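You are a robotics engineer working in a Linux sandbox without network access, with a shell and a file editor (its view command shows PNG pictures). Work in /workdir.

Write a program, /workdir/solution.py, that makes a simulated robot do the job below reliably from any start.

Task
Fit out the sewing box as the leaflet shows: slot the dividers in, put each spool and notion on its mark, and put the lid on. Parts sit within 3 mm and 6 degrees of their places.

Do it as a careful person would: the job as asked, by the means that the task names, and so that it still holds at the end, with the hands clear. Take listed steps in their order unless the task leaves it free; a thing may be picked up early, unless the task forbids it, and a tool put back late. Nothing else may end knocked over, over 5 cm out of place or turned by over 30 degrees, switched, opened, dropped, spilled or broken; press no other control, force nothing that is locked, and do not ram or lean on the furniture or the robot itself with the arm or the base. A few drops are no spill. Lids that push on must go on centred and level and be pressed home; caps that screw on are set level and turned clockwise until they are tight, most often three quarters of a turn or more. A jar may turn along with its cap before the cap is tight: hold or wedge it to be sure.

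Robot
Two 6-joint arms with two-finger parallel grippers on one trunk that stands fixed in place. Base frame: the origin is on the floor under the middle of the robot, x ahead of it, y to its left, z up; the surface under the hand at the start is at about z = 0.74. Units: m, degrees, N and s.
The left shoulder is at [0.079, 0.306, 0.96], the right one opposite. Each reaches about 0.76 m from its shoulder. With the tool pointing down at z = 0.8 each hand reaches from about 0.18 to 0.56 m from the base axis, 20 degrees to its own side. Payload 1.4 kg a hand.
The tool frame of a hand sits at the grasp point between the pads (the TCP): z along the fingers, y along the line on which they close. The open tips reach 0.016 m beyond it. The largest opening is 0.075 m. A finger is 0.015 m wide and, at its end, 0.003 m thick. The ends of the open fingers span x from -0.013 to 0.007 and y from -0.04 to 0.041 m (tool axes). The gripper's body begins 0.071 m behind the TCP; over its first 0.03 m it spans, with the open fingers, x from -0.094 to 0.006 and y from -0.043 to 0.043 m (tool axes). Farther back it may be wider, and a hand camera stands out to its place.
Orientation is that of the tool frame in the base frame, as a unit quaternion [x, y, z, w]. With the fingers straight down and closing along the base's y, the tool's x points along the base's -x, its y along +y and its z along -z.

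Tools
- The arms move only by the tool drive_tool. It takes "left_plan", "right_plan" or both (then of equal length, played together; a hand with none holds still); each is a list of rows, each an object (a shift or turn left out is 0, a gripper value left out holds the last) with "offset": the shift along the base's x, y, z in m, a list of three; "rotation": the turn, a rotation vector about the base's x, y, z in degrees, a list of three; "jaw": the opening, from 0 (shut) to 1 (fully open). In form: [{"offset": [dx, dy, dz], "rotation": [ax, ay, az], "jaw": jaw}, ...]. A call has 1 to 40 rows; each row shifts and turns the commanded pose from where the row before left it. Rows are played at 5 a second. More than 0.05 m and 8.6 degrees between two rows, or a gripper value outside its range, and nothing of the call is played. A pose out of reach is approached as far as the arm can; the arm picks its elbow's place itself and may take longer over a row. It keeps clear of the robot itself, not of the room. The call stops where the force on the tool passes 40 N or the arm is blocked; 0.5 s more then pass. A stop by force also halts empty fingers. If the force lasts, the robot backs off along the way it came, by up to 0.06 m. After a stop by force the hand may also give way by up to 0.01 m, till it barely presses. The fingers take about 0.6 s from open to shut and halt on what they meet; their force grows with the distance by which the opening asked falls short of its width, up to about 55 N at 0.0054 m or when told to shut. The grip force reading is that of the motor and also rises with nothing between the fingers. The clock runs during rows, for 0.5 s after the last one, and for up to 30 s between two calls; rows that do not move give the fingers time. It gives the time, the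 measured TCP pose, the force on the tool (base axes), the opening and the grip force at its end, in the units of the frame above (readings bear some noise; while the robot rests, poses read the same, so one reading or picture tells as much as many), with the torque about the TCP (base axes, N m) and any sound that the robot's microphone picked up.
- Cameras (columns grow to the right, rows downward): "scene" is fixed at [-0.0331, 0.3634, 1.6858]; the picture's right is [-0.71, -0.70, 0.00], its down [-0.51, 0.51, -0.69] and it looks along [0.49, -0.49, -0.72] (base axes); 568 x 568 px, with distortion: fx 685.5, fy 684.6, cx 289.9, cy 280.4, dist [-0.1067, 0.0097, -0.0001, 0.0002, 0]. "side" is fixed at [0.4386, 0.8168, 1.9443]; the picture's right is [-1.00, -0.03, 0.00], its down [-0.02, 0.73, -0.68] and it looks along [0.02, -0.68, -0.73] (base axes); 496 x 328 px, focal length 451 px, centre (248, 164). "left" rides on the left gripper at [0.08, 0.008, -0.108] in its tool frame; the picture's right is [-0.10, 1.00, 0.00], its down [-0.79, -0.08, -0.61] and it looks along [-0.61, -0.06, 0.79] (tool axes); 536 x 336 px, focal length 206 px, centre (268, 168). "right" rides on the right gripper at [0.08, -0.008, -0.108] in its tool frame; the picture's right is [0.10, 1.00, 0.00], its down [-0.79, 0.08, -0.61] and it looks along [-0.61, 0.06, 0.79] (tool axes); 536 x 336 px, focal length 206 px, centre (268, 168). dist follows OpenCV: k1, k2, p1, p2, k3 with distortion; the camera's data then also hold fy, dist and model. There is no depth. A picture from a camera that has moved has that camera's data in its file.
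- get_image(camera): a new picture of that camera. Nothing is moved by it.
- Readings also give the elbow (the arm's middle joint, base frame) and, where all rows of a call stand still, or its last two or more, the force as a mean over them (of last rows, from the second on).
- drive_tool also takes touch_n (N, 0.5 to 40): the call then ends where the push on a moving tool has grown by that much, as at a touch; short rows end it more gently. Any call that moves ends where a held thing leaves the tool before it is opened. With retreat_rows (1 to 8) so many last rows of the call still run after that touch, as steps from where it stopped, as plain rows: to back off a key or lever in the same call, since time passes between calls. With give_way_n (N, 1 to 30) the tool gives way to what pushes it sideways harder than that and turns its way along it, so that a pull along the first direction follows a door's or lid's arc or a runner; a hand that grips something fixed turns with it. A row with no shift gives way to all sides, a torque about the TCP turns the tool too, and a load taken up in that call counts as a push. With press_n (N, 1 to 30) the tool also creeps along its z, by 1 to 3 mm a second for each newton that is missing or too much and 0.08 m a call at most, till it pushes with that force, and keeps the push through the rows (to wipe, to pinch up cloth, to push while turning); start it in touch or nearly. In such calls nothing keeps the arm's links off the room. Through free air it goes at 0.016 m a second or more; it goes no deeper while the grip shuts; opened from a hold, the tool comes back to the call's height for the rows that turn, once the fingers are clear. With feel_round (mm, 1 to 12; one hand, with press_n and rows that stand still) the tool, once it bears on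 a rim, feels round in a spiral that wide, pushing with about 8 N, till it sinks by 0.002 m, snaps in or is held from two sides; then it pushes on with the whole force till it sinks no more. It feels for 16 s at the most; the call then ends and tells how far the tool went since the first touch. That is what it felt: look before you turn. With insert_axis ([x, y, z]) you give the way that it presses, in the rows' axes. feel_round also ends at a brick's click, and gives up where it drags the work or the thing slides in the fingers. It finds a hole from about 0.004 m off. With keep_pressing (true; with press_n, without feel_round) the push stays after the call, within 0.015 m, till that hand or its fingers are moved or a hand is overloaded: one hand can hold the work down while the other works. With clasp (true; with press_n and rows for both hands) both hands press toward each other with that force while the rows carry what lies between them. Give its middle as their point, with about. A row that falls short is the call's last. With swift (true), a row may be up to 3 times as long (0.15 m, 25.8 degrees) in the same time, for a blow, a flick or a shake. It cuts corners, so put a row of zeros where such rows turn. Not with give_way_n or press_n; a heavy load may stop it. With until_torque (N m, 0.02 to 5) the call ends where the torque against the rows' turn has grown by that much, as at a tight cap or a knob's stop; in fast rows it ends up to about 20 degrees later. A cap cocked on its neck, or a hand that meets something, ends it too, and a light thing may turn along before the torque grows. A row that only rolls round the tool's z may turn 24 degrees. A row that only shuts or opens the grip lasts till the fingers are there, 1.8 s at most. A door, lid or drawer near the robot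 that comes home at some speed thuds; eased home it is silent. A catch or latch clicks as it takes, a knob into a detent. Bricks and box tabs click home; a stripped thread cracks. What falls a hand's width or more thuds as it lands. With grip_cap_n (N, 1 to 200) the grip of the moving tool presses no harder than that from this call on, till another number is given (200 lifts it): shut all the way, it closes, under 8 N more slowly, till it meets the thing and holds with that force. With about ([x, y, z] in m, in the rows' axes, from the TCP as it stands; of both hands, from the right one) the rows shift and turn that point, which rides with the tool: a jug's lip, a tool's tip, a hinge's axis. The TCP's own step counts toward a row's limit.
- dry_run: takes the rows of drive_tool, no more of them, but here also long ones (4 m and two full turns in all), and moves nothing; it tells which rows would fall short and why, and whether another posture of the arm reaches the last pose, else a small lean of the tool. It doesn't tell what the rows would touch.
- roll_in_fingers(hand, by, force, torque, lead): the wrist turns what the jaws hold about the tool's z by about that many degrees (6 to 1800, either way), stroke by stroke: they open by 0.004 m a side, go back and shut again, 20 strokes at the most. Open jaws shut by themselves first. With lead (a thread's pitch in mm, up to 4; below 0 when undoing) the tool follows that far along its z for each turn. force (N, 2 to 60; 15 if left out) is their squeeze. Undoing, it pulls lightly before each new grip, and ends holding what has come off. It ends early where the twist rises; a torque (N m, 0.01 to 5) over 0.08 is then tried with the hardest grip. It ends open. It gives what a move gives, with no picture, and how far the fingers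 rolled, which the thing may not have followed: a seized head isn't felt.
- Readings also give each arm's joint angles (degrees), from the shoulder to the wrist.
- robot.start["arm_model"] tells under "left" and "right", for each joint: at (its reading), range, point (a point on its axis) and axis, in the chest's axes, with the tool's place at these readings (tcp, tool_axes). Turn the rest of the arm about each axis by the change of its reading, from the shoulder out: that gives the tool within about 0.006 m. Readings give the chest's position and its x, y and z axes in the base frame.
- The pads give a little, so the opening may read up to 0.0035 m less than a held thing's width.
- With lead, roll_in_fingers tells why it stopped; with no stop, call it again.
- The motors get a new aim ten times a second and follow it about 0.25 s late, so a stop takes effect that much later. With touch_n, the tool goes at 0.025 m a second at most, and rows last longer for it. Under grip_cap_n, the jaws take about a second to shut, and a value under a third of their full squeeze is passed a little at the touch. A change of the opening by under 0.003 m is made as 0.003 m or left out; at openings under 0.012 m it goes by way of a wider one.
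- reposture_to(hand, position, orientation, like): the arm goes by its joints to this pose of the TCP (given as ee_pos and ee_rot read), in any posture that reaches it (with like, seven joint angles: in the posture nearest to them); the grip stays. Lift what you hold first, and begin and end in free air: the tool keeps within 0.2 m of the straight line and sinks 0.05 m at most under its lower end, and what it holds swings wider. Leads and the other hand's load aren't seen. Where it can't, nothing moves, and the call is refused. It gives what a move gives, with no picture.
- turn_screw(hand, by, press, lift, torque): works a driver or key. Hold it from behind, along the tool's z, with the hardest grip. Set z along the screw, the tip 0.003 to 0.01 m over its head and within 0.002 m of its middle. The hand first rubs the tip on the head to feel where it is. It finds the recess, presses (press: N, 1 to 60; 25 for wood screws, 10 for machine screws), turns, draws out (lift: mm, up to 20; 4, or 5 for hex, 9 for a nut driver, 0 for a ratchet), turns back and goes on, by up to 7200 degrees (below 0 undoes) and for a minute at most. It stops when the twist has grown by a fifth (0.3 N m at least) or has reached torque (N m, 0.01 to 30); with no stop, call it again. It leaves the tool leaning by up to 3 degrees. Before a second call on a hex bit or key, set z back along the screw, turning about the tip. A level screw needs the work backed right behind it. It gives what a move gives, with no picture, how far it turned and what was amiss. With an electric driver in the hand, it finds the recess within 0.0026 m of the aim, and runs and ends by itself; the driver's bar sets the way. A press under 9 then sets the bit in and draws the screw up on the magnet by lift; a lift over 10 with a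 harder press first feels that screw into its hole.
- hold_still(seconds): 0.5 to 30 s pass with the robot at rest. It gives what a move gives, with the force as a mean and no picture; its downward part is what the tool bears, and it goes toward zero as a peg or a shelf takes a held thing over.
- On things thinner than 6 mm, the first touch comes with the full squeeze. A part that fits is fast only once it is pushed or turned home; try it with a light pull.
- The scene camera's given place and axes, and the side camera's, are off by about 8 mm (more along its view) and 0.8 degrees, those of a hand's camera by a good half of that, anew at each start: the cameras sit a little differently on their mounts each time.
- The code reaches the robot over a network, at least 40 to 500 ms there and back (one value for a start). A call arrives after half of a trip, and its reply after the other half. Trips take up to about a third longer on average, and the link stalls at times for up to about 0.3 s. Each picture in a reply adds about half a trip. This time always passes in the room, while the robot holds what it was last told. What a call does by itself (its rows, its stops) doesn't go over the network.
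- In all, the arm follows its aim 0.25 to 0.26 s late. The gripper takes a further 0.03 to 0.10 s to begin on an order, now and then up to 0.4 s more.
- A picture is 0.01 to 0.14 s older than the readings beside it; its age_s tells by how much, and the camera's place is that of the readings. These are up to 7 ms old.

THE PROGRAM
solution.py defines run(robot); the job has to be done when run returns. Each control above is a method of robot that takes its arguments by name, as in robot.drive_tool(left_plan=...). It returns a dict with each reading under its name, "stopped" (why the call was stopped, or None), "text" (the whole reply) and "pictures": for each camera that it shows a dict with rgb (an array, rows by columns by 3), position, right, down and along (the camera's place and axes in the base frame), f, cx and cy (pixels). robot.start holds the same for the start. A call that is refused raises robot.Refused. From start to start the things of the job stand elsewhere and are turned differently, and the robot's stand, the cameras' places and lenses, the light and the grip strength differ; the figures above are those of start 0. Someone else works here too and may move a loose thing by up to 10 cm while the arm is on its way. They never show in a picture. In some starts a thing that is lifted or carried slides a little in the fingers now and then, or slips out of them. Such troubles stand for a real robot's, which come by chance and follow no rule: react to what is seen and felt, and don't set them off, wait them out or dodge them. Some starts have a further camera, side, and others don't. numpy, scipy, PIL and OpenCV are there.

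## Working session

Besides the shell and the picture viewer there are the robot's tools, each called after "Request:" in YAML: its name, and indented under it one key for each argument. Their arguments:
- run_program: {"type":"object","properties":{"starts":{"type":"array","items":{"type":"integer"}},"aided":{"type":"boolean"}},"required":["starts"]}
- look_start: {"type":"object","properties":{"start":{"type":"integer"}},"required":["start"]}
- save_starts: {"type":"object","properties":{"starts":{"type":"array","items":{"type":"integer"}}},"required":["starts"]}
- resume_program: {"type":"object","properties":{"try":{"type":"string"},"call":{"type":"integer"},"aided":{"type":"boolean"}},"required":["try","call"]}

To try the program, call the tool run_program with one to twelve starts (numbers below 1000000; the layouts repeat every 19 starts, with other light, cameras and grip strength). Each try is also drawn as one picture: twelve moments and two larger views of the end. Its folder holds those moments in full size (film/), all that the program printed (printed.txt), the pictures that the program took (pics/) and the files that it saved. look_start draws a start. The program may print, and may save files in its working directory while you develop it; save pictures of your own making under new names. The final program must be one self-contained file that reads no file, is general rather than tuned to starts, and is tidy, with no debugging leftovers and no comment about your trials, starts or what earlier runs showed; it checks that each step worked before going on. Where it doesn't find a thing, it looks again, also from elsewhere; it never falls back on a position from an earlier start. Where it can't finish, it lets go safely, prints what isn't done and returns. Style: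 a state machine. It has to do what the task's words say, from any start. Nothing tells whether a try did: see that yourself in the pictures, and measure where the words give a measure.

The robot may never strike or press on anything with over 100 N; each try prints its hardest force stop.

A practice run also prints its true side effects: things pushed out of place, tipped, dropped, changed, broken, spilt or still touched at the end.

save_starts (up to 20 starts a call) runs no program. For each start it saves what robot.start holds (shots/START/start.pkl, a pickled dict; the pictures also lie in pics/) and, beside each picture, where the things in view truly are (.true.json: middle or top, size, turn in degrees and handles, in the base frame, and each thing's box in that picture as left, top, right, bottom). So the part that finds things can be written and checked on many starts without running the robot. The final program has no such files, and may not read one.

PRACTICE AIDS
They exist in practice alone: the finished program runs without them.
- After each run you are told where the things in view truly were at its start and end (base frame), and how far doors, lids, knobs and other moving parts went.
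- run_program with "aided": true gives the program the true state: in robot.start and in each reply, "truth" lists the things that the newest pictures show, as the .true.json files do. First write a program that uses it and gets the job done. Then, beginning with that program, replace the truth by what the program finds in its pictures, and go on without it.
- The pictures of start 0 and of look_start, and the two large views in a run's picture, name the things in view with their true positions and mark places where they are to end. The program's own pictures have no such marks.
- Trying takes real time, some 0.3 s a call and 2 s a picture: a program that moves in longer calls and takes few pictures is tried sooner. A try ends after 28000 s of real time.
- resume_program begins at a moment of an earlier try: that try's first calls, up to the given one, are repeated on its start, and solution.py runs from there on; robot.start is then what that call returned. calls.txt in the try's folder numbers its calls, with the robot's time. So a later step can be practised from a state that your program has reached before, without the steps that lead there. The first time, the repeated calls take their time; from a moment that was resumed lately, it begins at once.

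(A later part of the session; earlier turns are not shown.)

```bash
cd /workdir; wc -l src/*.py dev.py; cat src/s8_job.py
```

```text
   161 src/s0_geom.py
   126 src/s1_solid.py
    51 src/s1a_paint.py
    94 src/s2_shapes.py
   186 src/s3_model.py
   247 src/s4_vision.py
   135 src/s5_robot.py
   230 src/s6_scene.py
   363 src/s7_plan.py
   462 src/s8_job.py
    48 dev.py
  2103 total
# --------------------------------------------------------------------- job

# Pairs of poses (x, y, z, heading, tilt), left and right, that overlook the workplace.
SURVEY = [((300, 60, 950, 0, 8), (300, -380, 950, 0, 8)),
          ((450, 80, 930, 0, 25), (380, -330, 900, 50, 15)),
          ((380, 150, 900, 50, 15), (460, -450, 930, -15, 25)),
          ((440, 290, 930, 0, 25), (460, -150, 930, 0, 25)),
          ((360, 300, 900, -55, 15), (380, -200, 900, -55, 15)),
          ((300, 320, 950, 0, 8), (300, -130, 950, 0, 8))]
SECOND_LOOK = [((270, 230, 930, 0, -12), (270, -470, 930, -20, -12)),
               ((290, 0, 930, -35, -10), (400, -500, 920, -45, 15)),
               ((400, 300, 920, 40, 10), (270, -230, 930, 0, -12)),
               ((480, 150, 910, -45, 25), (480, -330, 910, 0, 25))]
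MOST_MOVES = 9
MOST_TRIES = 6
PRESS_FORCE = 25


class State(enum.Enum):
    (SURVEY, CHOOSE, SEARCH, APPROACH, GRASP, CARRY, SET_DOWN, LINE_UP, INSERT, EASE_IN, LOWER,
     RELEASE, CHECK, DROPPED, REVIEW, PRESS, FINISH, DONE) = range(18)


class Job:
    """The state machine: each state is a method that returns the next state."""

    def __init__(self, robot):
        belief = Belief()
        self.rig = Rig(robot, belief)
        self.scene = Scene(self.rig, belief)
        self.planner = Planner(self.scene)
        self.todo = list(self.planner.seats)
        self.given_up = []
        self.attempts, self.searches = Counter(), Counter()
        self.move = self.goal = self.origin = self.held_width = None
        self.wanted, self.watchers = [], []
        self.tries = 0
        self.reviewed = False

    def run(self):
        state = State.SURVEY
        while state is not State.DONE:
            LOG.state(self, state)  # DEV
            state = getattr(self, state.name.lower())()

    # -- helpers

    def overlook(self, poses, widths):
        """Take both hands to a pair of poses and take their pictures."""
        goals = {arm: tool_pose(pose[:3], pose[3] * DEG, pose[4] * DEG)
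                 for arm, pose in zip(self.rig.arms, poses)}
        self.rig.travel(goals, dict.fromkeys(goals, widths))
        return [self.rig.picture(arm) for arm in self.rig.arms]

    def has_load(self):
        return self.move.arm.width > self.held_width - min(3.0, self.held_width / 2)

    def goal_pose(self):
        return self.scene.box.pose() @ self.goal if self.move.final else self.goal

    def load_at(self, height, step=np.eye(4)):
        """The tool's pose with the held thing at a height above its goal, and a step aside."""
        return raised(self.goal_pose() @ step, height) @ inverse(self.move.thing.local)

    def steer_load(self, height, speed=12.0):
        return self.rig.steer(self.move.arm, self.load_at(height), speed)

    def offsets(self, thing, goal):
        """How far the corners or the middle of a thing's foot are from their places at a goal."""
        if thing in self.scene.small:
            foot = carry(inverse(goal), np.r_[carry(goal, thing.solid.middle)[:2],
                                              carry(goal, thing.solid.points)[:, 2].min()])[None]
        else:
            foot = np.array([(-1, -1, 0), (-1, 1, 0), (1, -1, 0), (1, 1, 0)]) * thing.solid.high
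        return (carry(thing.pose(), foot) - carry(goal, foot)) @ about(2, yaw_of(goal))

    def load_offsets(self):
        return self.offsets(self.move.thing, self.goal_pose())

    def is_centred(self, tolerance):
        return (abs(self.load_offsets()[:, :2]) < tolerance).all()

    def centre_load(self, height, tolerance):
        """Steer the held thing over its goal until the joint readings agree."""
        for _ in range(4):
            if not self.steer_load(height) or self.is_centred(tolerance):
                break
        LOG('   centred', self.load_offsets()[[0, -1]].ravel())  # DEV

    def watch(self, touched=False):
        """Look at the held thing and the box; gives the next state if either is lost or has moved."""
        thing, arm = self.move[:2]
        box, before = self.scene.box, self.scene.box.pose()
        if not self.has_load():
            return State.DROPPED
        twist = 0.03 if thing in self.scene.dividers else 0.2
        thing.loosen((0.7, 0.03, 1.2) if touched else (0.3, 0.03, 0.5), (twist, 2 if touched else 0.7, twist))
        if not self.move.final:
            self.scene.look(self.watchers, [thing])
            return None
        if touched:
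            box.loosen((1, 1, 0), (0, 0, 0.5))
        self.scene.look(self.watchers, (thing, box))
        if box.local is not None and np.linalg.norm(box.pose()[:3, 3] - before[:3, 3]) < 15:
            LOG('   seen', self.load_offsets()[[0, -1]].ravel(), arm.force)  # DEV
            return None
        self.rig.steer(arm, raised(arm.pose(), 70), 25)
        if box.local is None:
            self.scene.relocate(box, [self.rig.picture(watcher) for watcher in self.watchers])
        return State.CARRY

    def call_watcher(self, tool):
        """Bring the other hand's camera to look on from the side."""
        arm, other = self.move.arm, self.rig.other(self.move.arm)
        pose = self.planner.viewpoint(other, self.goal_pose(), arm, tool)
        self.watchers = [arm]
        if pose is not None and self.rig.travel({other: pose}, {other: FULL_OPEN}):
            self.watchers.append(other)
        LOG('   watcher', pose is not None and (pose @ other.mount)[:3, 3] - self.goal_pose()[:3, 3])  # DEV

    def back_off(self, tool):
        """Give up a grasp and remember that it failed."""
        arm = self.move.arm
        self.planner.failures.append((arm, tool))
        self.rig.steer(arm, lifted(arm.pose()), 25)
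        return State.CHOOSE

    def try_again(self):
        """Lift the held thing off its seat; after many tries it is put aside instead."""
        thing, arm = self.move[:2]
        self.tries += 1
        self.rig.relax(arm)
        self.steer_load(self.planner.seats[thing].mouth + 6)
        self.scene.box.loosen((1, 1, 0), (0, 0, 0.5))
        if self.tries < MOST_TRIES:
            return State.LINE_UP
        self.planner.failures.append((arm, self.load_at(0)))
        self.move = self.move._replace(goals=[])
        return State.CARRY

    def is_seated(self, thing, slack=0.0):
        """Whether a thing is seen to be at its place in the box."""
        if thing not in self.scene.known() or self.scene.box.local is None:
            return False
        pose = inverse(self.scene.box.pose() @ self.planner.seats[thing].pose) @ thing.pose()
        shift = carry(pose, thing.solid.middle) - thing.solid.middle
        lean = lean_of(pose)
        if self.planner.reversible(thing):
            lean = min(lean, np.pi - lean)
        LOG('   misfit', thing.name, shift, '%.1f deg' % (lean / DEG), '%.1f' % (wrap(2 * yaw_of(pose)) / 2 / DEG))  # DEV
        if thing in self.scene.small:
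            return np.linalg.norm(shift) < 1.8 + slack and lean < (4 + 2 * slack) * DEG
        highest = shift[2] + abs(pose[2, :2]) @ thing.solid.high[:2]
        return (np.linalg.norm(shift) < 2.2 + slack / 2 and highest < 2.8 + slack and lean < 5 * DEG
                and abs(pose[0, 1]) < 3 * DEG)

    # -- states

    def survey(self):
        """Calibrate the arms on the board and find all things."""
        views = []
        for number, poses in enumerate(SURVEY):
            views += self.overlook(poses, 0 if number % 2 else FULL_OPEN)
        if self.scene.find_board(views) < 0.35:
            print('The project board was not found.')
            return State.FINISH
        self.scene.find_all(views)
        return State.CHOOSE

    def choose(self):
        """Decide on the next move."""
        scene, planner = self.scene, self.planner
        needed = [scene.box, *self.todo]
        needed += [scene.rack] * any(thing.holder is scene.rack for thing in needed)
        missing = [thing for thing in needed if thing.local is None]
        self.wanted = [thing for thing in missing if self.searches[thing] < 3]
        if self.wanted:
            return State.SEARCH
        if scene.box in missing or scene.box in self.given_up:
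            return State.FINISH
        self.given_up += [thing for thing in self.todo if thing not in scene.known()]
        self.todo = [thing for thing in self.todo if thing not in self.given_up]
        if not self.todo or self.todo == [scene.lid] and self.given_up:
            return State.FINISH
        thing = self.todo[0] if planner.box_is_handy() else scene.box
        if thing is scene.lid and not self.reviewed:
            return State.REVIEW
        self.attempts[thing] += 1
        allowed = MOST_MOVES * (3 if thing is scene.box else 1)
        self.move = planner.move_for(thing) if self.attempts[thing] <= allowed else None
        if self.move is None:
            self.given_up.append(thing)
            return State.CHOOSE
        return State.APPROACH

    def search(self):
        """Look over the whole workplace for the things that are lost."""
        scene, views = self.scene, []
        self.searches.update(self.wanted)
        for arm in self.rig.arms:
            self.rig.go_home(arm)
        for tour in (SURVEY, SECOND_LOOK):
            for poses in tour:
                views += self.overlook(poses, FULL_OPEN)
            fit(scene.belief, views, scene.known(), scene.known() + scene.fingers, (6, 4, 2))
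            for thing in self.wanted:
                if thing.local is None:
                    scene.relocate(thing, views)
            if all(thing.local is not None for thing in self.wanted):
                break
        return State.CHOOSE

    def approach(self):
        """Bring the open hand round the thing, looking on the way down."""
        thing, arm, grip, opening = self.move[:4]
        planned = thing.pose()
        self.rig.go_home(self.rig.other(arm))
        if not self.rig.travel({arm: raised(planned @ grip.pose, 55)}, {arm: opening}):
            return self.back_off(planned @ grip.pose)
        for height in (22, 0, None):
            thing.loosen((1, 1, 0), (0, 0, 1))
            self.scene.look([arm], [thing])
            if thing not in self.scene.known() or abs(thing.pose() - planned)[:3, :3].max() > 0.25 \
                    or np.linalg.norm(thing.pose()[:3, 3] - planned[:3, 3]) > 12:
                self.rig.steer(arm, lifted(arm.pose()), 25)
                return State.CHOOSE
            if height is not None and not self.rig.steer(arm, raised(thing.pose() @ grip.pose, height)):
                return self.back_off(planned @ grip.pose)
        return State.GRASP

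    def grasp(self):
        """Close the hand, lift the thing and see how it sits."""
        thing, arm, grip, opening = self.move[:4]
        self.origin, self.tries = thing.pose(), 0
        tool = self.origin @ grip.pose
        for _ in range(3):
            if np.linalg.norm(tool[:3, 3] - arm.pose()[:3, 3]) > 1.3:
                self.rig.steer(arm, tool)
        LOG('   grasp miss', tool[:3, 3] - arm.pose()[:3, 3])  # DEV
        seat = self.planner.seats.get(thing)
        self.rig.jaws(arm, 0, seat.force if seat else 200)
        self.held_width = arm.width
        LOG('   width', arm.width, grip.width, self.rig.reply[arm.name + '_grip_force'])  # DEV
        if not max(grip.width - 6, 1.5) < arm.width < grip.width + 3:
            self.rig.jaws(arm, opening)
            thing.loosen((5, 5, 0.5), (2, 2, 10))
            if self.held_width < 1.5:
                thing.local = thing.holder = None
            return self.back_off(tool)
        # The pads centre what they hold, and turn a divider flat to them.
        off = inverse(arm.pose()) @ thing.pose() @ grip.pose
        if thing in self.scene.dividers:
            off, doubt = frame(off[:3, 3], about(1, rotvec(off[:3, :3])[1])), (0.5, 2, 0.5)
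        else:
            doubt = (1.5, 2, 2)
        local = shifted(off, (0, -off[1, 3], 0)) @ inverse(grip.pose)
        thing.put(arm.pose() @ local, (2, 0.3, 2), doubt, arm)
        arm.held, self.watchers = thing, [arm]
        self.rig.steer(arm, raised(arm.pose(), 30), 8)
        if self.has_load():
            self.rig.steer(arm, lifted(arm.pose(), carry(local, thing.solid.points)), 20)
        if not self.has_load():
            return State.DROPPED
        self.scene.look([arm], [thing])
        return State.CARRY

    def carry(self):
        """Take the thing to above its goal, or to a free spot if that cannot be reached."""
        thing, arm = self.move[:2]
        scene, planner, other = self.scene, self.planner, self.rig.other(arm)
        self.rig.go_home(other)
        self.watchers = [arm]
        self.goal = planner.goal_for(self.move) if scene.box.local is not None else None
        if self.goal is None:
            self.move = self.move._replace(goals=planner.spare_spots(thing), final=False)
            self.goal = planner.goal_for(self.move)
        if self.goal is None or self.tries > MOST_TRIES + 3:
            self.move, self.goal = self.move._replace(final=False), self.origin
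        height = 25 + (planner.seats[thing].mouth if self.move.final else 20)
        arrived = self.rig.travel({arm: self.load_at(height)}, speed=25)
        if not self.has_load():
            return State.DROPPED
        if not arrived and self.goal is not self.origin:
            planner.failures.append((arm, self.load_at(0)))
            self.tries += 1
            return State.CARRY
        thing.loosen((1.5, 0.2, 1.5), (0.3, 2, 0.3))
        if self.move.final and thing not in scene.small:
            self.call_watcher(self.load_at(0))
        return State.LINE_UP if self.move.final else State.SET_DOWN

    def set_down(self):
        """Lower the thing onto a free spot."""
        for height in (10, -2):
            if trouble := self.watch():
                return trouble
            self.steer_load(height, 8)
        if self.load_offsets()[:, 2].max() > 1:
            self.steer_load(-3)
        return State.RELEASE

    def line_up(self):
        """Bring the thing exactly over its seat."""
        seat = self.planner.seats[self.move.thing]
        for step in range(5):
            if trouble := self.watch():
                return trouble
            if self.is_centred(np.array(seat.tolerance) * (1.2 + step / 4)) \
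                    and self.load_offsets()[:, 2].max() < seat.mouth + 9:
                break
            self.centre_load(seat.mouth + 5, seat.tolerance)
        return State.INSERT

    def insert(self):
        """Let the thing down into the mouth of its seat, circling a little to find the way."""
        thing, arm = self.move[:2]
        seat = self.planner.seats[thing]
        if thing in self.scene.small:
            sway = np.array([0.7, 0.7, 0]) * min(self.tries, 3)
        else:
            sway = np.array([1.5 if thing is self.scene.lid else 0.6, 1.5, 1 / thing.solid.high[0]])
            sway *= 1 + min(self.tries, 3) / 3
        shares = np.linspace(0, 1, 36 if sway.any() else 6)[1:, None]
        swings = sway * np.sin(np.pi * shares) ** 0.5 * np.sin(2 * np.pi * shares * (3, 4, 2.5))
        self.rig.glide(arm, [self.load_at(seat.mouth + 2 - 12 * share, flat(x, y, 0, yaw))
                             for (share,), (x, y, yaw) in zip(shares, swings)])
        if trouble := self.watch(True):
            return trouble
        heights = self.load_offsets()[:, 2]
        if heights.max() < seat.mouth - (6.5 if thing in self.scene.dividers else 3):
            return State.LOWER
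        if thing in self.scene.dividers and np.ptp(heights) > 1.5:
            return State.EASE_IN
        return self.try_again()

    def ease_in(self):
        """One end of a divider is in its slot: press toward that end and sweep the other one in."""
        thing, arm = self.move[:2]
        mouth, half = self.planner.seats[thing].mouth, thing.solid.high[0]
        offsets = self.load_offsets()
        side = 1 if offsets[-1, 2] < offsets[0, 2] else -1
        shares = np.linspace(0, 1, 37)[1:]
        ends = np.c_[3 * np.sin(np.pi * shares) ** 0.5 * np.sin(6 * np.pi * shares),
                     np.interp(shares, (0.12, 1), (9, -2))]
        self.rig.glide(arm, [self.load_at(mouth - 8, frame(
            (2 * side, y / 2, z / 2), about(2, -side * y / 2 / half) @ about(1, side * z / 2 / half)))
            for y, z in ends])
        if trouble := self.watch(True):
            return trouble
        return State.LOWER if self.load_offsets()[:, 2].max() < mouth - 5 else self.try_again()

    def lower(self):
        """Take the thing all the way down, without forcing it."""
        thing, arm = self.move[:2]
        if thing is not self.scene.lid:
            self.steer_load(9, 6)
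            if self.load_offsets()[:, 2].max() > 14:
                return self.try_again()
        for depth in (2, 4, 6, 9):
            tolerance = (0.7 if thing in self.scene.small else 1.1) + depth / 6
            if thing in self.scene.small and not (depth > 2 and self.is_centred(1.0)):
                self.centre_load(3, 0.6)
            self.steer_load(-depth, 6)
            if trouble := self.watch(True):
                return trouble
            offsets = self.load_offsets()
            height = offsets[:, 2].mean()
            if height > 6 or abs(offsets[:, :2]).max() > 5:
                break
            if height < (3 if depth > 2 or arm.force[2] > 2 else 1.3) and self.is_centred(tolerance):
                return State.RELEASE
        return State.RELEASE if thing is self.scene.lid and height < 6 else self.try_again()

    def release(self):
        """Let go and draw the hand back."""
        thing, arm, grip = self.move[:3]
        pose = thing.pose()
        self.rig.jaws(arm, grip.width + (6 if self.move.final else 14))
        arm.held = None
        if not self.move.final:
            self.scene.settle(thing, self.scene.rested(thing.solid, thing.centre(), self.goal[:3, :3]))
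        elif thing is self.scene.lid:
            thing.put(pose, 1, 1, self.scene.box)
        else:
            middle = carry(pose, thing.solid.middle) - carry(self.goal_pose(), thing.solid.middle)
            thing.put(shifted(self.goal_pose(), middle * (1, 1, 0)), (1, 1, 0.5), (1.5, 1.5, 1), self.scene.box)
        self.rig.steer(arm, raised(arm.pose(), 20), 5)
        self.rig.steer(arm, raised(arm.pose(), 30))
        self.rig.jaws(arm, FULL_OPEN)
        return State.PRESS if self.move.final and thing is self.scene.lid else State.CHECK

    def press(self):
        """Press the lid home with the shut fingers on its knob."""
        lid, arm = self.move[:2]
        self.scene.look(self.watchers, [lid])
        tool = None if lid.local is None else self.planner.pressing_pose(arm, lid)
        if tool is None or self.offsets(lid, self.goal_pose())[:, 2].max() > LIP - SHOULDER - 2:
            return State.CHECK
        self.rig.go_home(self.rig.other(arm))
        if self.rig.travel({arm: raised(tool, 15)}, {arm: 0}):
            for _ in range(2):
                self.rig.steer(arm, raised(tool, 3), 6)
            push = [raised(arm.aim, -depth) for depth in range(2, 72, 2)]
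            self.rig.play({arm: push}, rest=0, touch_n=PRESS_FORCE)
            LOG('   pressed', arm.pose()[:3, 3] - tool[:3, 3], arm.force)  # DEV
            self.rig.relax(arm)
            self.rig.steer(arm, raised(tool, 40))
        self.rig.jaws(arm, FULL_OPEN)
        self.call_watcher(arm.pose())
        lid.loosen((0.5, 0.5, 2), (1, 1, 0.5))
        return State.CHECK

    def check(self):
        """See where the thing has come to rest."""
        thing, box = self.move.thing, self.scene.box
        if box.local is not None:
            box.loosen((0.5, 0.5, 0), (0, 0, 0.3))
        self.scene.look(self.watchers, (thing, box) if self.move.final else (thing,))
        if self.move.final and self.is_seated(thing, 0.2 * min(self.attempts[thing] - 1, 3)):
            self.todo.remove(thing)
            if thing.holder is None:
                thing.put(thing.pose(), 0.5, 0.5, box)
        return State.CHOOSE

    def review(self):
        """Look over everything in the box once more before the lid goes on."""
        scene, arm = self.scene, self.rig.right
        parts = [thing for thing in self.planner.seats if thing is not scene.lid]
        self.rig.go_home(self.rig.left)
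        for thing in parts:
            if thing.local is not None:
                thing.loosen((0.7, 0.7, 0.2), 0.5)
        for heading in (0, 70):
            if scene.box.local is not None and self.rig.travel(
                    {arm: tool_pose(scene.box.pose()[:3, 3] + 95 * UP, heading * DEG)}, {arm: FULL_OPEN}):
                scene.look([arm], [scene.box, *parts])
        self.todo = [thing for thing in parts if not self.is_seated(thing, 0.8)] + [scene.lid]
        self.reviewed = len(self.todo) == 1
        return State.CHOOSE

    def dropped(self):
        """The thing has left the hand: see where it went."""
        thing, arm = self.move[:2]
        print(f'The {thing.name} slipped out of the fingers.')
        arm.held = thing.holder = thing.local = None
        self.rig.relax(arm)
        self.rig.jaws(arm, FULL_OPEN)
        self.rig.steer(arm, lifted(arm.pose()), 25)
        self.scene.relocate(thing, self.scene.look(self.watchers))
        return State.CHOOSE

    def finish(self):
        """Leave the hands empty and clear, and tell what is not done."""
        for arm in self.rig.arms:
            self.rig.go_home(arm)
        undone = [thing.name for thing in self.planner.seats if thing in self.todo + self.given_up]
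        print('Not done: ' + ', '.join(undone) if undone else 'The sewing box is fitted out and closed.')
        return State.DONE


def run(robot):
    Job(robot).run()
```

```bash
cd /workdir; cat src/s7_plan.py
```

```text
# ---------------------------------------------------------------- planning

# A way to hold a thing: the tool's pose in its frame, the width between the pads, a cost.
Grip = namedtuple('Grip', 'pose width cost')
# A thing's place in the box, how far above it the thing begins to enter, how
# exactly (x, y) it must then be lined up, and the grip force it can take.
Seat = namedtuple('Seat', 'pose mouth tolerance force')
# One move of a thing: `goals` are poses with costs, in the box's frame for a final move.
Move = namedtuple('Move', 'thing arm grip opening goals final')


def grips_at(place, heading, width, tilts, depths=(6,), cost=0.0):
    """Grips round a point of a thing, which lies `depths` beyond the TCP."""
    return [Grip(tool_pose(place, heading * DEG, tilt * DEG) @ frame((0, 0, -depth)), width,
                 cost + (min(abs(tilt - 8), abs(abs(tilt) - 90)) / 45) ** 2 + (depth - 6) / 12)
            for tilt in tilts for depth in depths]


def spins(count):
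    return [frame(turn=turn) for turn in turns(count)]


class Planner:
    """Chooses which hand moves a thing, with which grip, and where to."""

    def __init__(self, scene):
        self.scene, self.arms = scene, scene.rig.arms
        self.stations = []
        self.failures = []
        long, first, second = scene.dividers
        self.seats = {
            long: Seat(flat(0, 0, FLOOR), 27.5, (1.0, 0.6), 200),
            first: Seat(flat(-CROSS_X, 0, FLOOR, np.pi / 2), 27.5, (1.0, 0.6), 200),
            second: Seat(flat(CROSS_X, 0, FLOOR, np.pi / 2), 27.5, (1.0, 0.6), 200),
            **{thing: Seat(flat(PEG_X[colour], ROW_Y, FLOOR), 30, (0.8, 0.8), 25)
               for colour, thing in scene.spools.items()},
            scene.needles: Seat(flat(NEEDLES_X, ROW_Y, FLOOR), 19.5, (0.8, 0.8), 20),
            scene.thimble: Seat(flat(THIMBLE_X, ROW_Y, FLOOR), 20, (1.0, 1.0), 15),
            scene.tin: Seat(flat(71.3, -33.5, FLOOR), 28, (2.0, 2.0), 20),
            scene.tape: Seat(flat(0, -33.5, FLOOR), 28, (2.0, 2.0), 20),
            scene.cushion: Seat(flat(-71.3, -33.5, FLOOR), 28, (2.0, 2.0), 15),
            scene.lid: Seat(flat(0, 0, SHOULDER), LIP - SHOULDER, (0.7, 0.7), 200)}
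        # Height and diameter at which the round things are held.
        self.waists = {**dict.fromkeys(scene.spools.values(), (37, 28.8)),
                       scene.needles: (38, 16.4), scene.thimble: (14.5, 16), scene.tin: (35, 39),
                       scene.tape: (14, 37.4), scene.cushion: (23, 46)}

    # -- grips and poses

    def grips(self, thing):
        """The ways to hold a thing that stands, up to its symmetry."""
        scene, tilts = self.scene, (8, 18, 28, 36, 44)
        if thing is scene.box:
            walls = [((109 * s, y, 23), 90 * t, abs(y) / 60 + 0.3)
                     for s in (-1, 1) for t in (-1, 1) for y in (-40, -28, 28, 40)]
            walls += [((x, 69 * s, 23), 90 + 90 * t, abs(x) / 60)
                      for s in (-1, 1) for t in (-1, 1) for x in (-65, 0, 65)]
            return [grip for place, heading, cost in walls
                    for grip in grips_at(place, heading, 8, tilts, cost=cost)]
        if thing is scene.lid:
            return [grip for heading in range(0, 180, 15)
                    for grip in grips_at((0, 0, 50), heading, 23.4, (0, *tilts, 51, 57))]
        if thing in scene.dividers:
            return [grip for x in (-55, -42, -34, -26, -15, 0, 26, 34) if abs(x) < thing.solid.high[0] - 15
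                    for grip in grips_at((x, 0, 24), 0, 4, tilts, cost=(x / 60) ** 2)]
        height, width = self.waists[thing]
        return grips_at((0, 0, height), 0, width, (0, 10, 20, 30, 40), (6, 10))

    def righting_grips(self, thing):
        """Slanted grips, with which a round thing can be taken lying and put down standing."""
        height, width = self.waists[thing]
        return grips_at((0, 0, height), 0, width, (-40, -50, -45), (6, 10, 13))

    def symmetries(self, thing):
        return spins(24 if thing in self.scene.small else 1 if thing is self.scene.box else 2)

    def reversible(self, thing):
        return thing is self.scene.tape or thing in self.scene.spools.values()

    def sources(self, thing):
        """The poses that the thing may be taken to have, in its own frame."""
        if thing not in self.scene.small:
            return self.symmetries(thing)
        ends = [np.eye(4)] + [frame((0, 0, thing.solid.high[2]), about(0, np.pi))] * self.reversible(thing)
        level = [end @ flat(0, 0, 0, np.arctan2(*(thing.pose() @ end)[2, 1::-1])) for end in ends]
        return [pose @ spin for pose in level for spin in spins(24)]

    def lean(self, thing):
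        lean = lean_of(thing.pose())
        return min(lean, np.pi - lean) if self.reversible(thing) else lean

    # -- what is in the way

    def clearance(self, arm, tool, width, obstacles, most=6.0):
        """The least gap between the hand and anything near it."""
        for k, (solid, pose) in enumerate(arm.gripper(tool, width)):
            spare = 0 if k < 2 else 3
            points = carry(pose, solid.points)
            gap = min(most + spare, (points[:, 2] - self.scene.ground(points)).min() + (2.5 if k < 2 else 0))
            for other, place in obstacles:
                gap = gap_between(solid, pose, other, place, gap) if gap > spare else gap
            most = gap - spare
        return most

    def obstacles(self, without=()):
        return [(TRUNK, np.eye(4))] + [(thing.solid, thing.pose()) for thing in self.scene.known()[1:]
                                      if thing not in without]

    def mistrust(self, arm, tool):
        """A cost for tool poses like those at which something has gone wrong."""
        return sum(arm is other and np.linalg.norm(tool[:3, 3] - pose[:3, 3]) < 20
                   and np.trace(tool[:3, :3].T @ pose[:3, :3]) > 2.95 for other, pose in self.failures)

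    def best_pose(self, arm, options, grip, load, widths, obstacles, limit=np.inf):
        """The cheapest of (pose of the thing, cost): its cost, number and the jaws' width."""
        ranked = []
        for number, (pose, cost) in enumerate(options):
            tool = pose @ grip
            if tool[2, 2] < -0.6 and cost < limit:
                cost += arm.strain(tool) / 2 + self.mistrust(arm, tool)
                cost += max(0, 3 - TRUNK.distance(carry(tool, HAND_BACK)).min() / 8)
                if cost < limit:
                    ranked.append((cost + arm.strain(lifted(tool, load)) / 2, number, tool))
        best = (limit, None, None)
        for cost, number, tool in sorted(ranked, key=lambda entry: entry[0]):
            for width in widths:
                if cost < best[0]:
                    gap = self.clearance(arm, tool, width, obstacles)
                    total = cost + 3 * (1 - gap / 6) ** 2 if gap > 0.7 else np.inf
                    best = (total, number, width) if total < best[0] else best
        return best

    def in_base(self, goals, final):
        base = self.scene.box.pose() if final else np.eye(4)
        return [(base @ pose, cost) for pose, cost in goals]

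    def transfer(self, thing, grips, goals, final=False, ignore=()):
        """The cost of the best Move of a thing to one of some goals, and the Move or None."""
        sources = self.sources(thing)
        starts = [(thing.pose() @ pose, 0.0) for pose in sources]
        around, ahead = self.obstacles(ignore), self.obstacles((thing, *ignore))
        limit, best = np.inf, None
        for grip, arm in itertools.product(sorted(grips, key=lambda grip: grip.cost), self.arms):
            load = carry(inverse(grip.pose), thing.solid.points[::3])
            widths = [min(grip.width + extra, FULL_OPEN) for extra in (16, 9)]
            first, source, opening = self.best_pose(arm, starts, grip.pose, load, widths, around,
                                                    limit - grip.cost)
            if source is not None:
                second, goal, _ = self.best_pose(arm, self.in_base(goals, final), grip.pose, load,
                                                 [grip.width + 5], ahead, limit - grip.cost - first)
                if goal is not None:
                    limit = grip.cost + first + second
                    best = Move(thing, arm, grip._replace(pose=sources[source] @ grip.pose), opening,
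                                [(pose @ inverse(sources[source]), cost) for pose, cost in goals], final)
        LOG('   plan', thing.name, 'final' if final else 'spot', '%.2f' % limit, best and (best.arm.name, best.opening, best.grip.pose[:3, 3], round(np.arccos(-best.grip.pose[2, 2]) / DEG)))  # DEV
        return limit, best

    def goal_for(self, move):
        """The goal that suits the way the thing now sits in the hand, or None."""
        thing, grip = move.thing, inverse(move.thing.local)
        load = carry(thing.local, thing.solid.points[::3])
        _, number, _ = self.best_pose(move.arm, self.in_base(move.goals, move.final), grip, load,
                                      [move.grip.width + 3], self.obstacles([thing]))
        return None if number is None else move.goals[number][0]

    # -- free places

    def is_level(self, solid, pose, margin=10):
        points = carry(pose, solid.points[::3])
        points = np.vstack([points + (x, y, 0) for x in (-margin, margin) for y in (-margin, margin)])
        return np.ptp(self.scene.ground(points, False)) < 2 and points[:, 0].min() > 185

    def room(self, thing, pose, most=50.0):
        """The gap between a thing at a pose and the others, the box's stations included."""
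        box = self.scene.box
        for other in self.scene.known()[1:]:
            if other is not thing:
                solid = BOX_SPACE if other is box else other.solid
                most = gap_between(thing.solid, pose, solid, other.pose(), most)
        for station in self.stations:
            most = gap_between(thing.solid, pose, BOX_SPACE, station, most)
        return most

    def spots(self, thing, orientations, handy=320, count=6):
        """Free resting poses at a handy distance from a shoulder, with costs.

        `orientations` gives the ones that are wanted at a place.
        """
        goals, taken = [], []
        places = np.mgrid[225:530:20, -560:370:20].reshape(2, -1).T
        reach = np.min([np.linalg.norm(places - arm.shoulder[:2], axis=1) for arm in self.arms], 0)
        costs = (np.linalg.norm(places - thing.centre()[:2], axis=1) / 400
                 + np.maximum(abs(reach - handy) - 50, 0) / 80)
        for least, extra in ((40, 0), (22, 1)):
            for place, cost in sorted(zip(places, costs), key=lambda entry: entry[1]):
                if len(taken) == count or cost > 2.5:
                    break
                if all(np.linalg.norm(place - other) > 55 for other in taken):
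                    poses = [self.scene.rested(thing.solid, place, turn) for turn in orientations(place)]
                    free = [pose for pose in poses
                            if self.is_level(thing.solid, pose) and self.room(thing, pose) > least]
                    taken += [place] * bool(free)
                    goals += [(pose, cost + extra) for pose in free]
        return goals

    def standing_spots(self, thing):
        if thing not in self.scene.small:
            # Pale wood shows best on the green board.
            return [(pose, cost + 0.7 * (thing in self.scene.dividers and pose[2, 3] < TABLE + 4))
                    for pose, cost in self.spots(thing, lambda place: turns(12), 350, 9)]
        return [(pose @ spin, cost) for pose, cost in self.spots(thing, lambda place: turns(1))
                for spin in spins(12)]

    def lying_spots(self, thing):
        """Poses lying with the top toward a shoulder, from which the thing can be stood up."""
        def orientations(place):
            x, y = min((arm.shoulder[:2] - place for arm in self.arms), key=np.linalg.norm)
            return [about(2, np.arctan2(y, x) + yaw * DEG) @ about(1, np.pi / 2) @ about(2, np.pi)
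                    for yaw in (-25, 0, 25)]

        grip, goals = self.righting_grips(thing)[-1], []
        for pose, cost in self.spots(thing, orientations, 410, 10):
            cost = min(self.best_pose(arm, [(pose, cost)], grip.pose, None, [grip.width + 16],
                                      self.obstacles([thing]))[0] for arm in self.arms)
            goals += [(pose @ spin, cost) for spin in spins(2) if cost < np.inf]
        return goals

    def spare_spots(self, thing):
        lying = self.lying_spots(thing) if thing in self.scene.small else []
        return self.standing_spots(thing) + [(pose, cost + 2) for pose, cost in lying]

    # -- routes

    def routes(self, thing, final):
        """Kinds of moves for a thing: (extra cost, grips, function that gives the goals, final)."""
        if thing in self.scene.small and self.lean(thing) > 45 * DEG:
            middle, length = thing.solid.middle, thing.solid.high[2]
            across = grips_at(middle, 0, self.waists[thing][1], (90, -90, 70, -70, 135, -135),
                              (6, 10, 12))
            endwise = [Grip(frame(middle, about(1, np.pi / 2) @ about(2, turn))
                            @ frame((0, 0, -depth)), length, 0.6 + depth / 20)
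                       for turn in (-np.pi / 2, np.pi / 2) for depth in (6, 11)]
            return [(0, self.righting_grips(thing), self.standing_spots, False),
                    (2.5, across + endwise, self.lying_spots, False)]
        return ([(0, self.grips(thing), self.seat_goals, True)] * final
                + [(2.5, self.grips(thing), self.standing_spots, False)])

    def seat_goals(self, thing):
        return [(self.seats[thing].pose @ spin, 0.0) for spin in self.symmetries(thing)]

    def step_for(self, thing, final, ignore=()):
        """The next move that brings a thing toward its seat, or just out of the way."""
        limit, best = np.inf, None
        for extra, grips, goals, into_box in self.routes(thing, final):
            if limit > extra + 0.5:
                cost, move = self.transfer(thing, grips, goals(thing), into_box, ignore)
                if cost + extra < limit:
                    limit, best = cost + extra, move
        return best

    def in_station(self, pose):
        return [thing for thing in (*self.scene.small, self.scene.lid, *self.scene.dividers)
                if thing.local is not None and thing.holder is None
                and gap_between(BOX_SPACE, pose, thing.solid, thing.pose()) < 18]

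    def best_station(self, candidates):
        """The level one of (pose, cost) that has the least to clear away, in a list."""
        ranked = [(cost + len(self.in_station(pose)), k) for k, (pose, cost) in enumerate(candidates)
                  if self.is_level(BOX_SPACE, pose, 9)]
        return [candidates[k][0] for _, k in sorted(ranked)[:1]]

    def work_station(self):
        """Where the box can stand within reach of both hands."""
        return self.best_station([(flat(x, y, TABLE, np.pi / 2), abs(x - 330) / 60 + (y / 50) ** 2)
                                  for x in range(280, 350, 5) for y in range(-60, 61, 15)])

    def halfway_station(self):
        """Where the box can be put down nearer, to be taken with another grip."""
        pose, rack = self.scene.box.pose(), self.scene.rack
        poses = [(shifted(pose, (-x, y, 0)), abs(x - 90) / 25 + abs(y) / 40)
                 for x in range(30, 131, 10) for y in (-40, -20, 0, 20, 40)]
        return self.best_station([(pose, cost) for pose, cost in poses if rack.local is None
                                  or gap_between(BOX_SPACE, pose, FULL_RACK, rack.pose()) > 12])

    def box_is_handy(self):
        pose = self.scene.box.pose()
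        return (270 < pose[0, 3] < 375 and abs(pose[1, 3]) < 100 and lean_of(pose) < 1.5 * DEG
                and abs(pose[0, 0]) < 0.6)

    def box_move(self, ignore=()):
        """The box's move to the work station or, if that is awkward, to a nearer place."""
        box, limit, best = self.scene.box, np.inf, None
        for extra, station in zip((0, 1), self.stations):
            goals = [(pose, abs(yaw_of(inverse(pose) @ box.pose())) / 3)
                     for pose in (station @ spin for spin in spins(2))]
            cost, move = self.transfer(box, self.grips(box), goals, ignore=ignore)
            if cost + extra < limit:
                limit, best = cost + extra, move
            if limit < 2.5:
                break
        return limit, best

    def move_for(self, thing):
        """The next move for a thing: its own, or that of something in its way."""
        scene = self.scene
        self.stations = self.work_station() if thing is scene.box else []
        if thing is scene.box:
            blocking = [other for station in self.stations for other in self.in_station(station)]
            if self.box_move(blocking)[0] > 2.5:
                self.stations += self.halfway_station()
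            for station in self.stations:
                for other in self.in_station(station):
                    if move := self.step_for(other, False):
                        return move

        def plan(ignore=()):
            return self.box_move(ignore)[1] if thing is scene.box else self.step_for(thing, True, ignore)

        if move := plan():
            return move
        loose = sorted((other for other in scene.small if other is not thing
                        and other.local is not None and other.holder is None),
                       key=lambda other: np.linalg.norm(other.centre() - thing.centre()))
        for others in [[other] for other in loose[:4]] + [loose[:3]]:
            if plan(others):
                for other in others:
                    if move := self.step_for(other, False):
                        return move
        return None

    def pressing_pose(self, arm, lid):
        """The pose in which the shut fingers stand upright on the lid's knob."""
        top = carry(lid.pose(), LID.high[2] * UP) + 16 * UP
        poses = [(tool_pose(top, heading * DEG), 0.0) for heading in range(-90, 91, 15)]
        _, number, _ = self.best_pose(arm, poses, np.eye(4), None, [0], self.obstacles([lid]))
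        return None if number is None else poses[number][0]

    def viewpoint(self, arm, goal, worker, tool):
        """A pose from which an idle hand's camera sees a long thing at its goal from the side."""
        target, ranked = goal[:3, 3] + 20 * UP, []
        for x, y, heading, tilt in itertools.product(range(250, 551, 30), range(40, 281, 30),
                                                     range(-150, 151, 15), (15, 30, 45)):
            pose = lifted(tool_pose((x, target[1] + y * arm.side, TABLE), heading * DEG, tilt * DEG))
            camera = pose @ arm.mount
            right, down, ahead = carry(inverse(camera), target)
            if ahead > 0 and abs(right) < 0.8 * ahead and -0.55 < down / ahead < 0.05:
                sight = camera[:3, 3] - target
                endwise = max(abs(unit(sight[:2]) @ goal[:2, 0]) - 0.6, 0)
                ranked.append((np.linalg.norm(sight) / 200 + 4 * endwise + unit(sight)[2]
                               + down / ahead + arm.strain(pose), pose))
        now = worker.gripper(worker.pose(), 40)
        then = worker.gripper(tool, 40) + now
        if worker.held is not None:
            now.append((worker.held.solid, worker.held.pose()))
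        for cost, pose in sorted(ranked, key=lambda entry: entry[0]):
            if cost < np.inf and self.clearance(arm, pose, FULL_OPEN, then, 55) >= 55 \
                    and self.clearance(arm, pose, FULL_OPEN, [(TRUNK, np.eye(4))], 20) >= 20:
                way = Rig.route(arm, pose, ROW_SHIFT) or []
                if way and all(self.clearance(arm, step, FULL_OPEN, now, 35) >= 35 for step in way[::2]):
                    return pose
        return None
```

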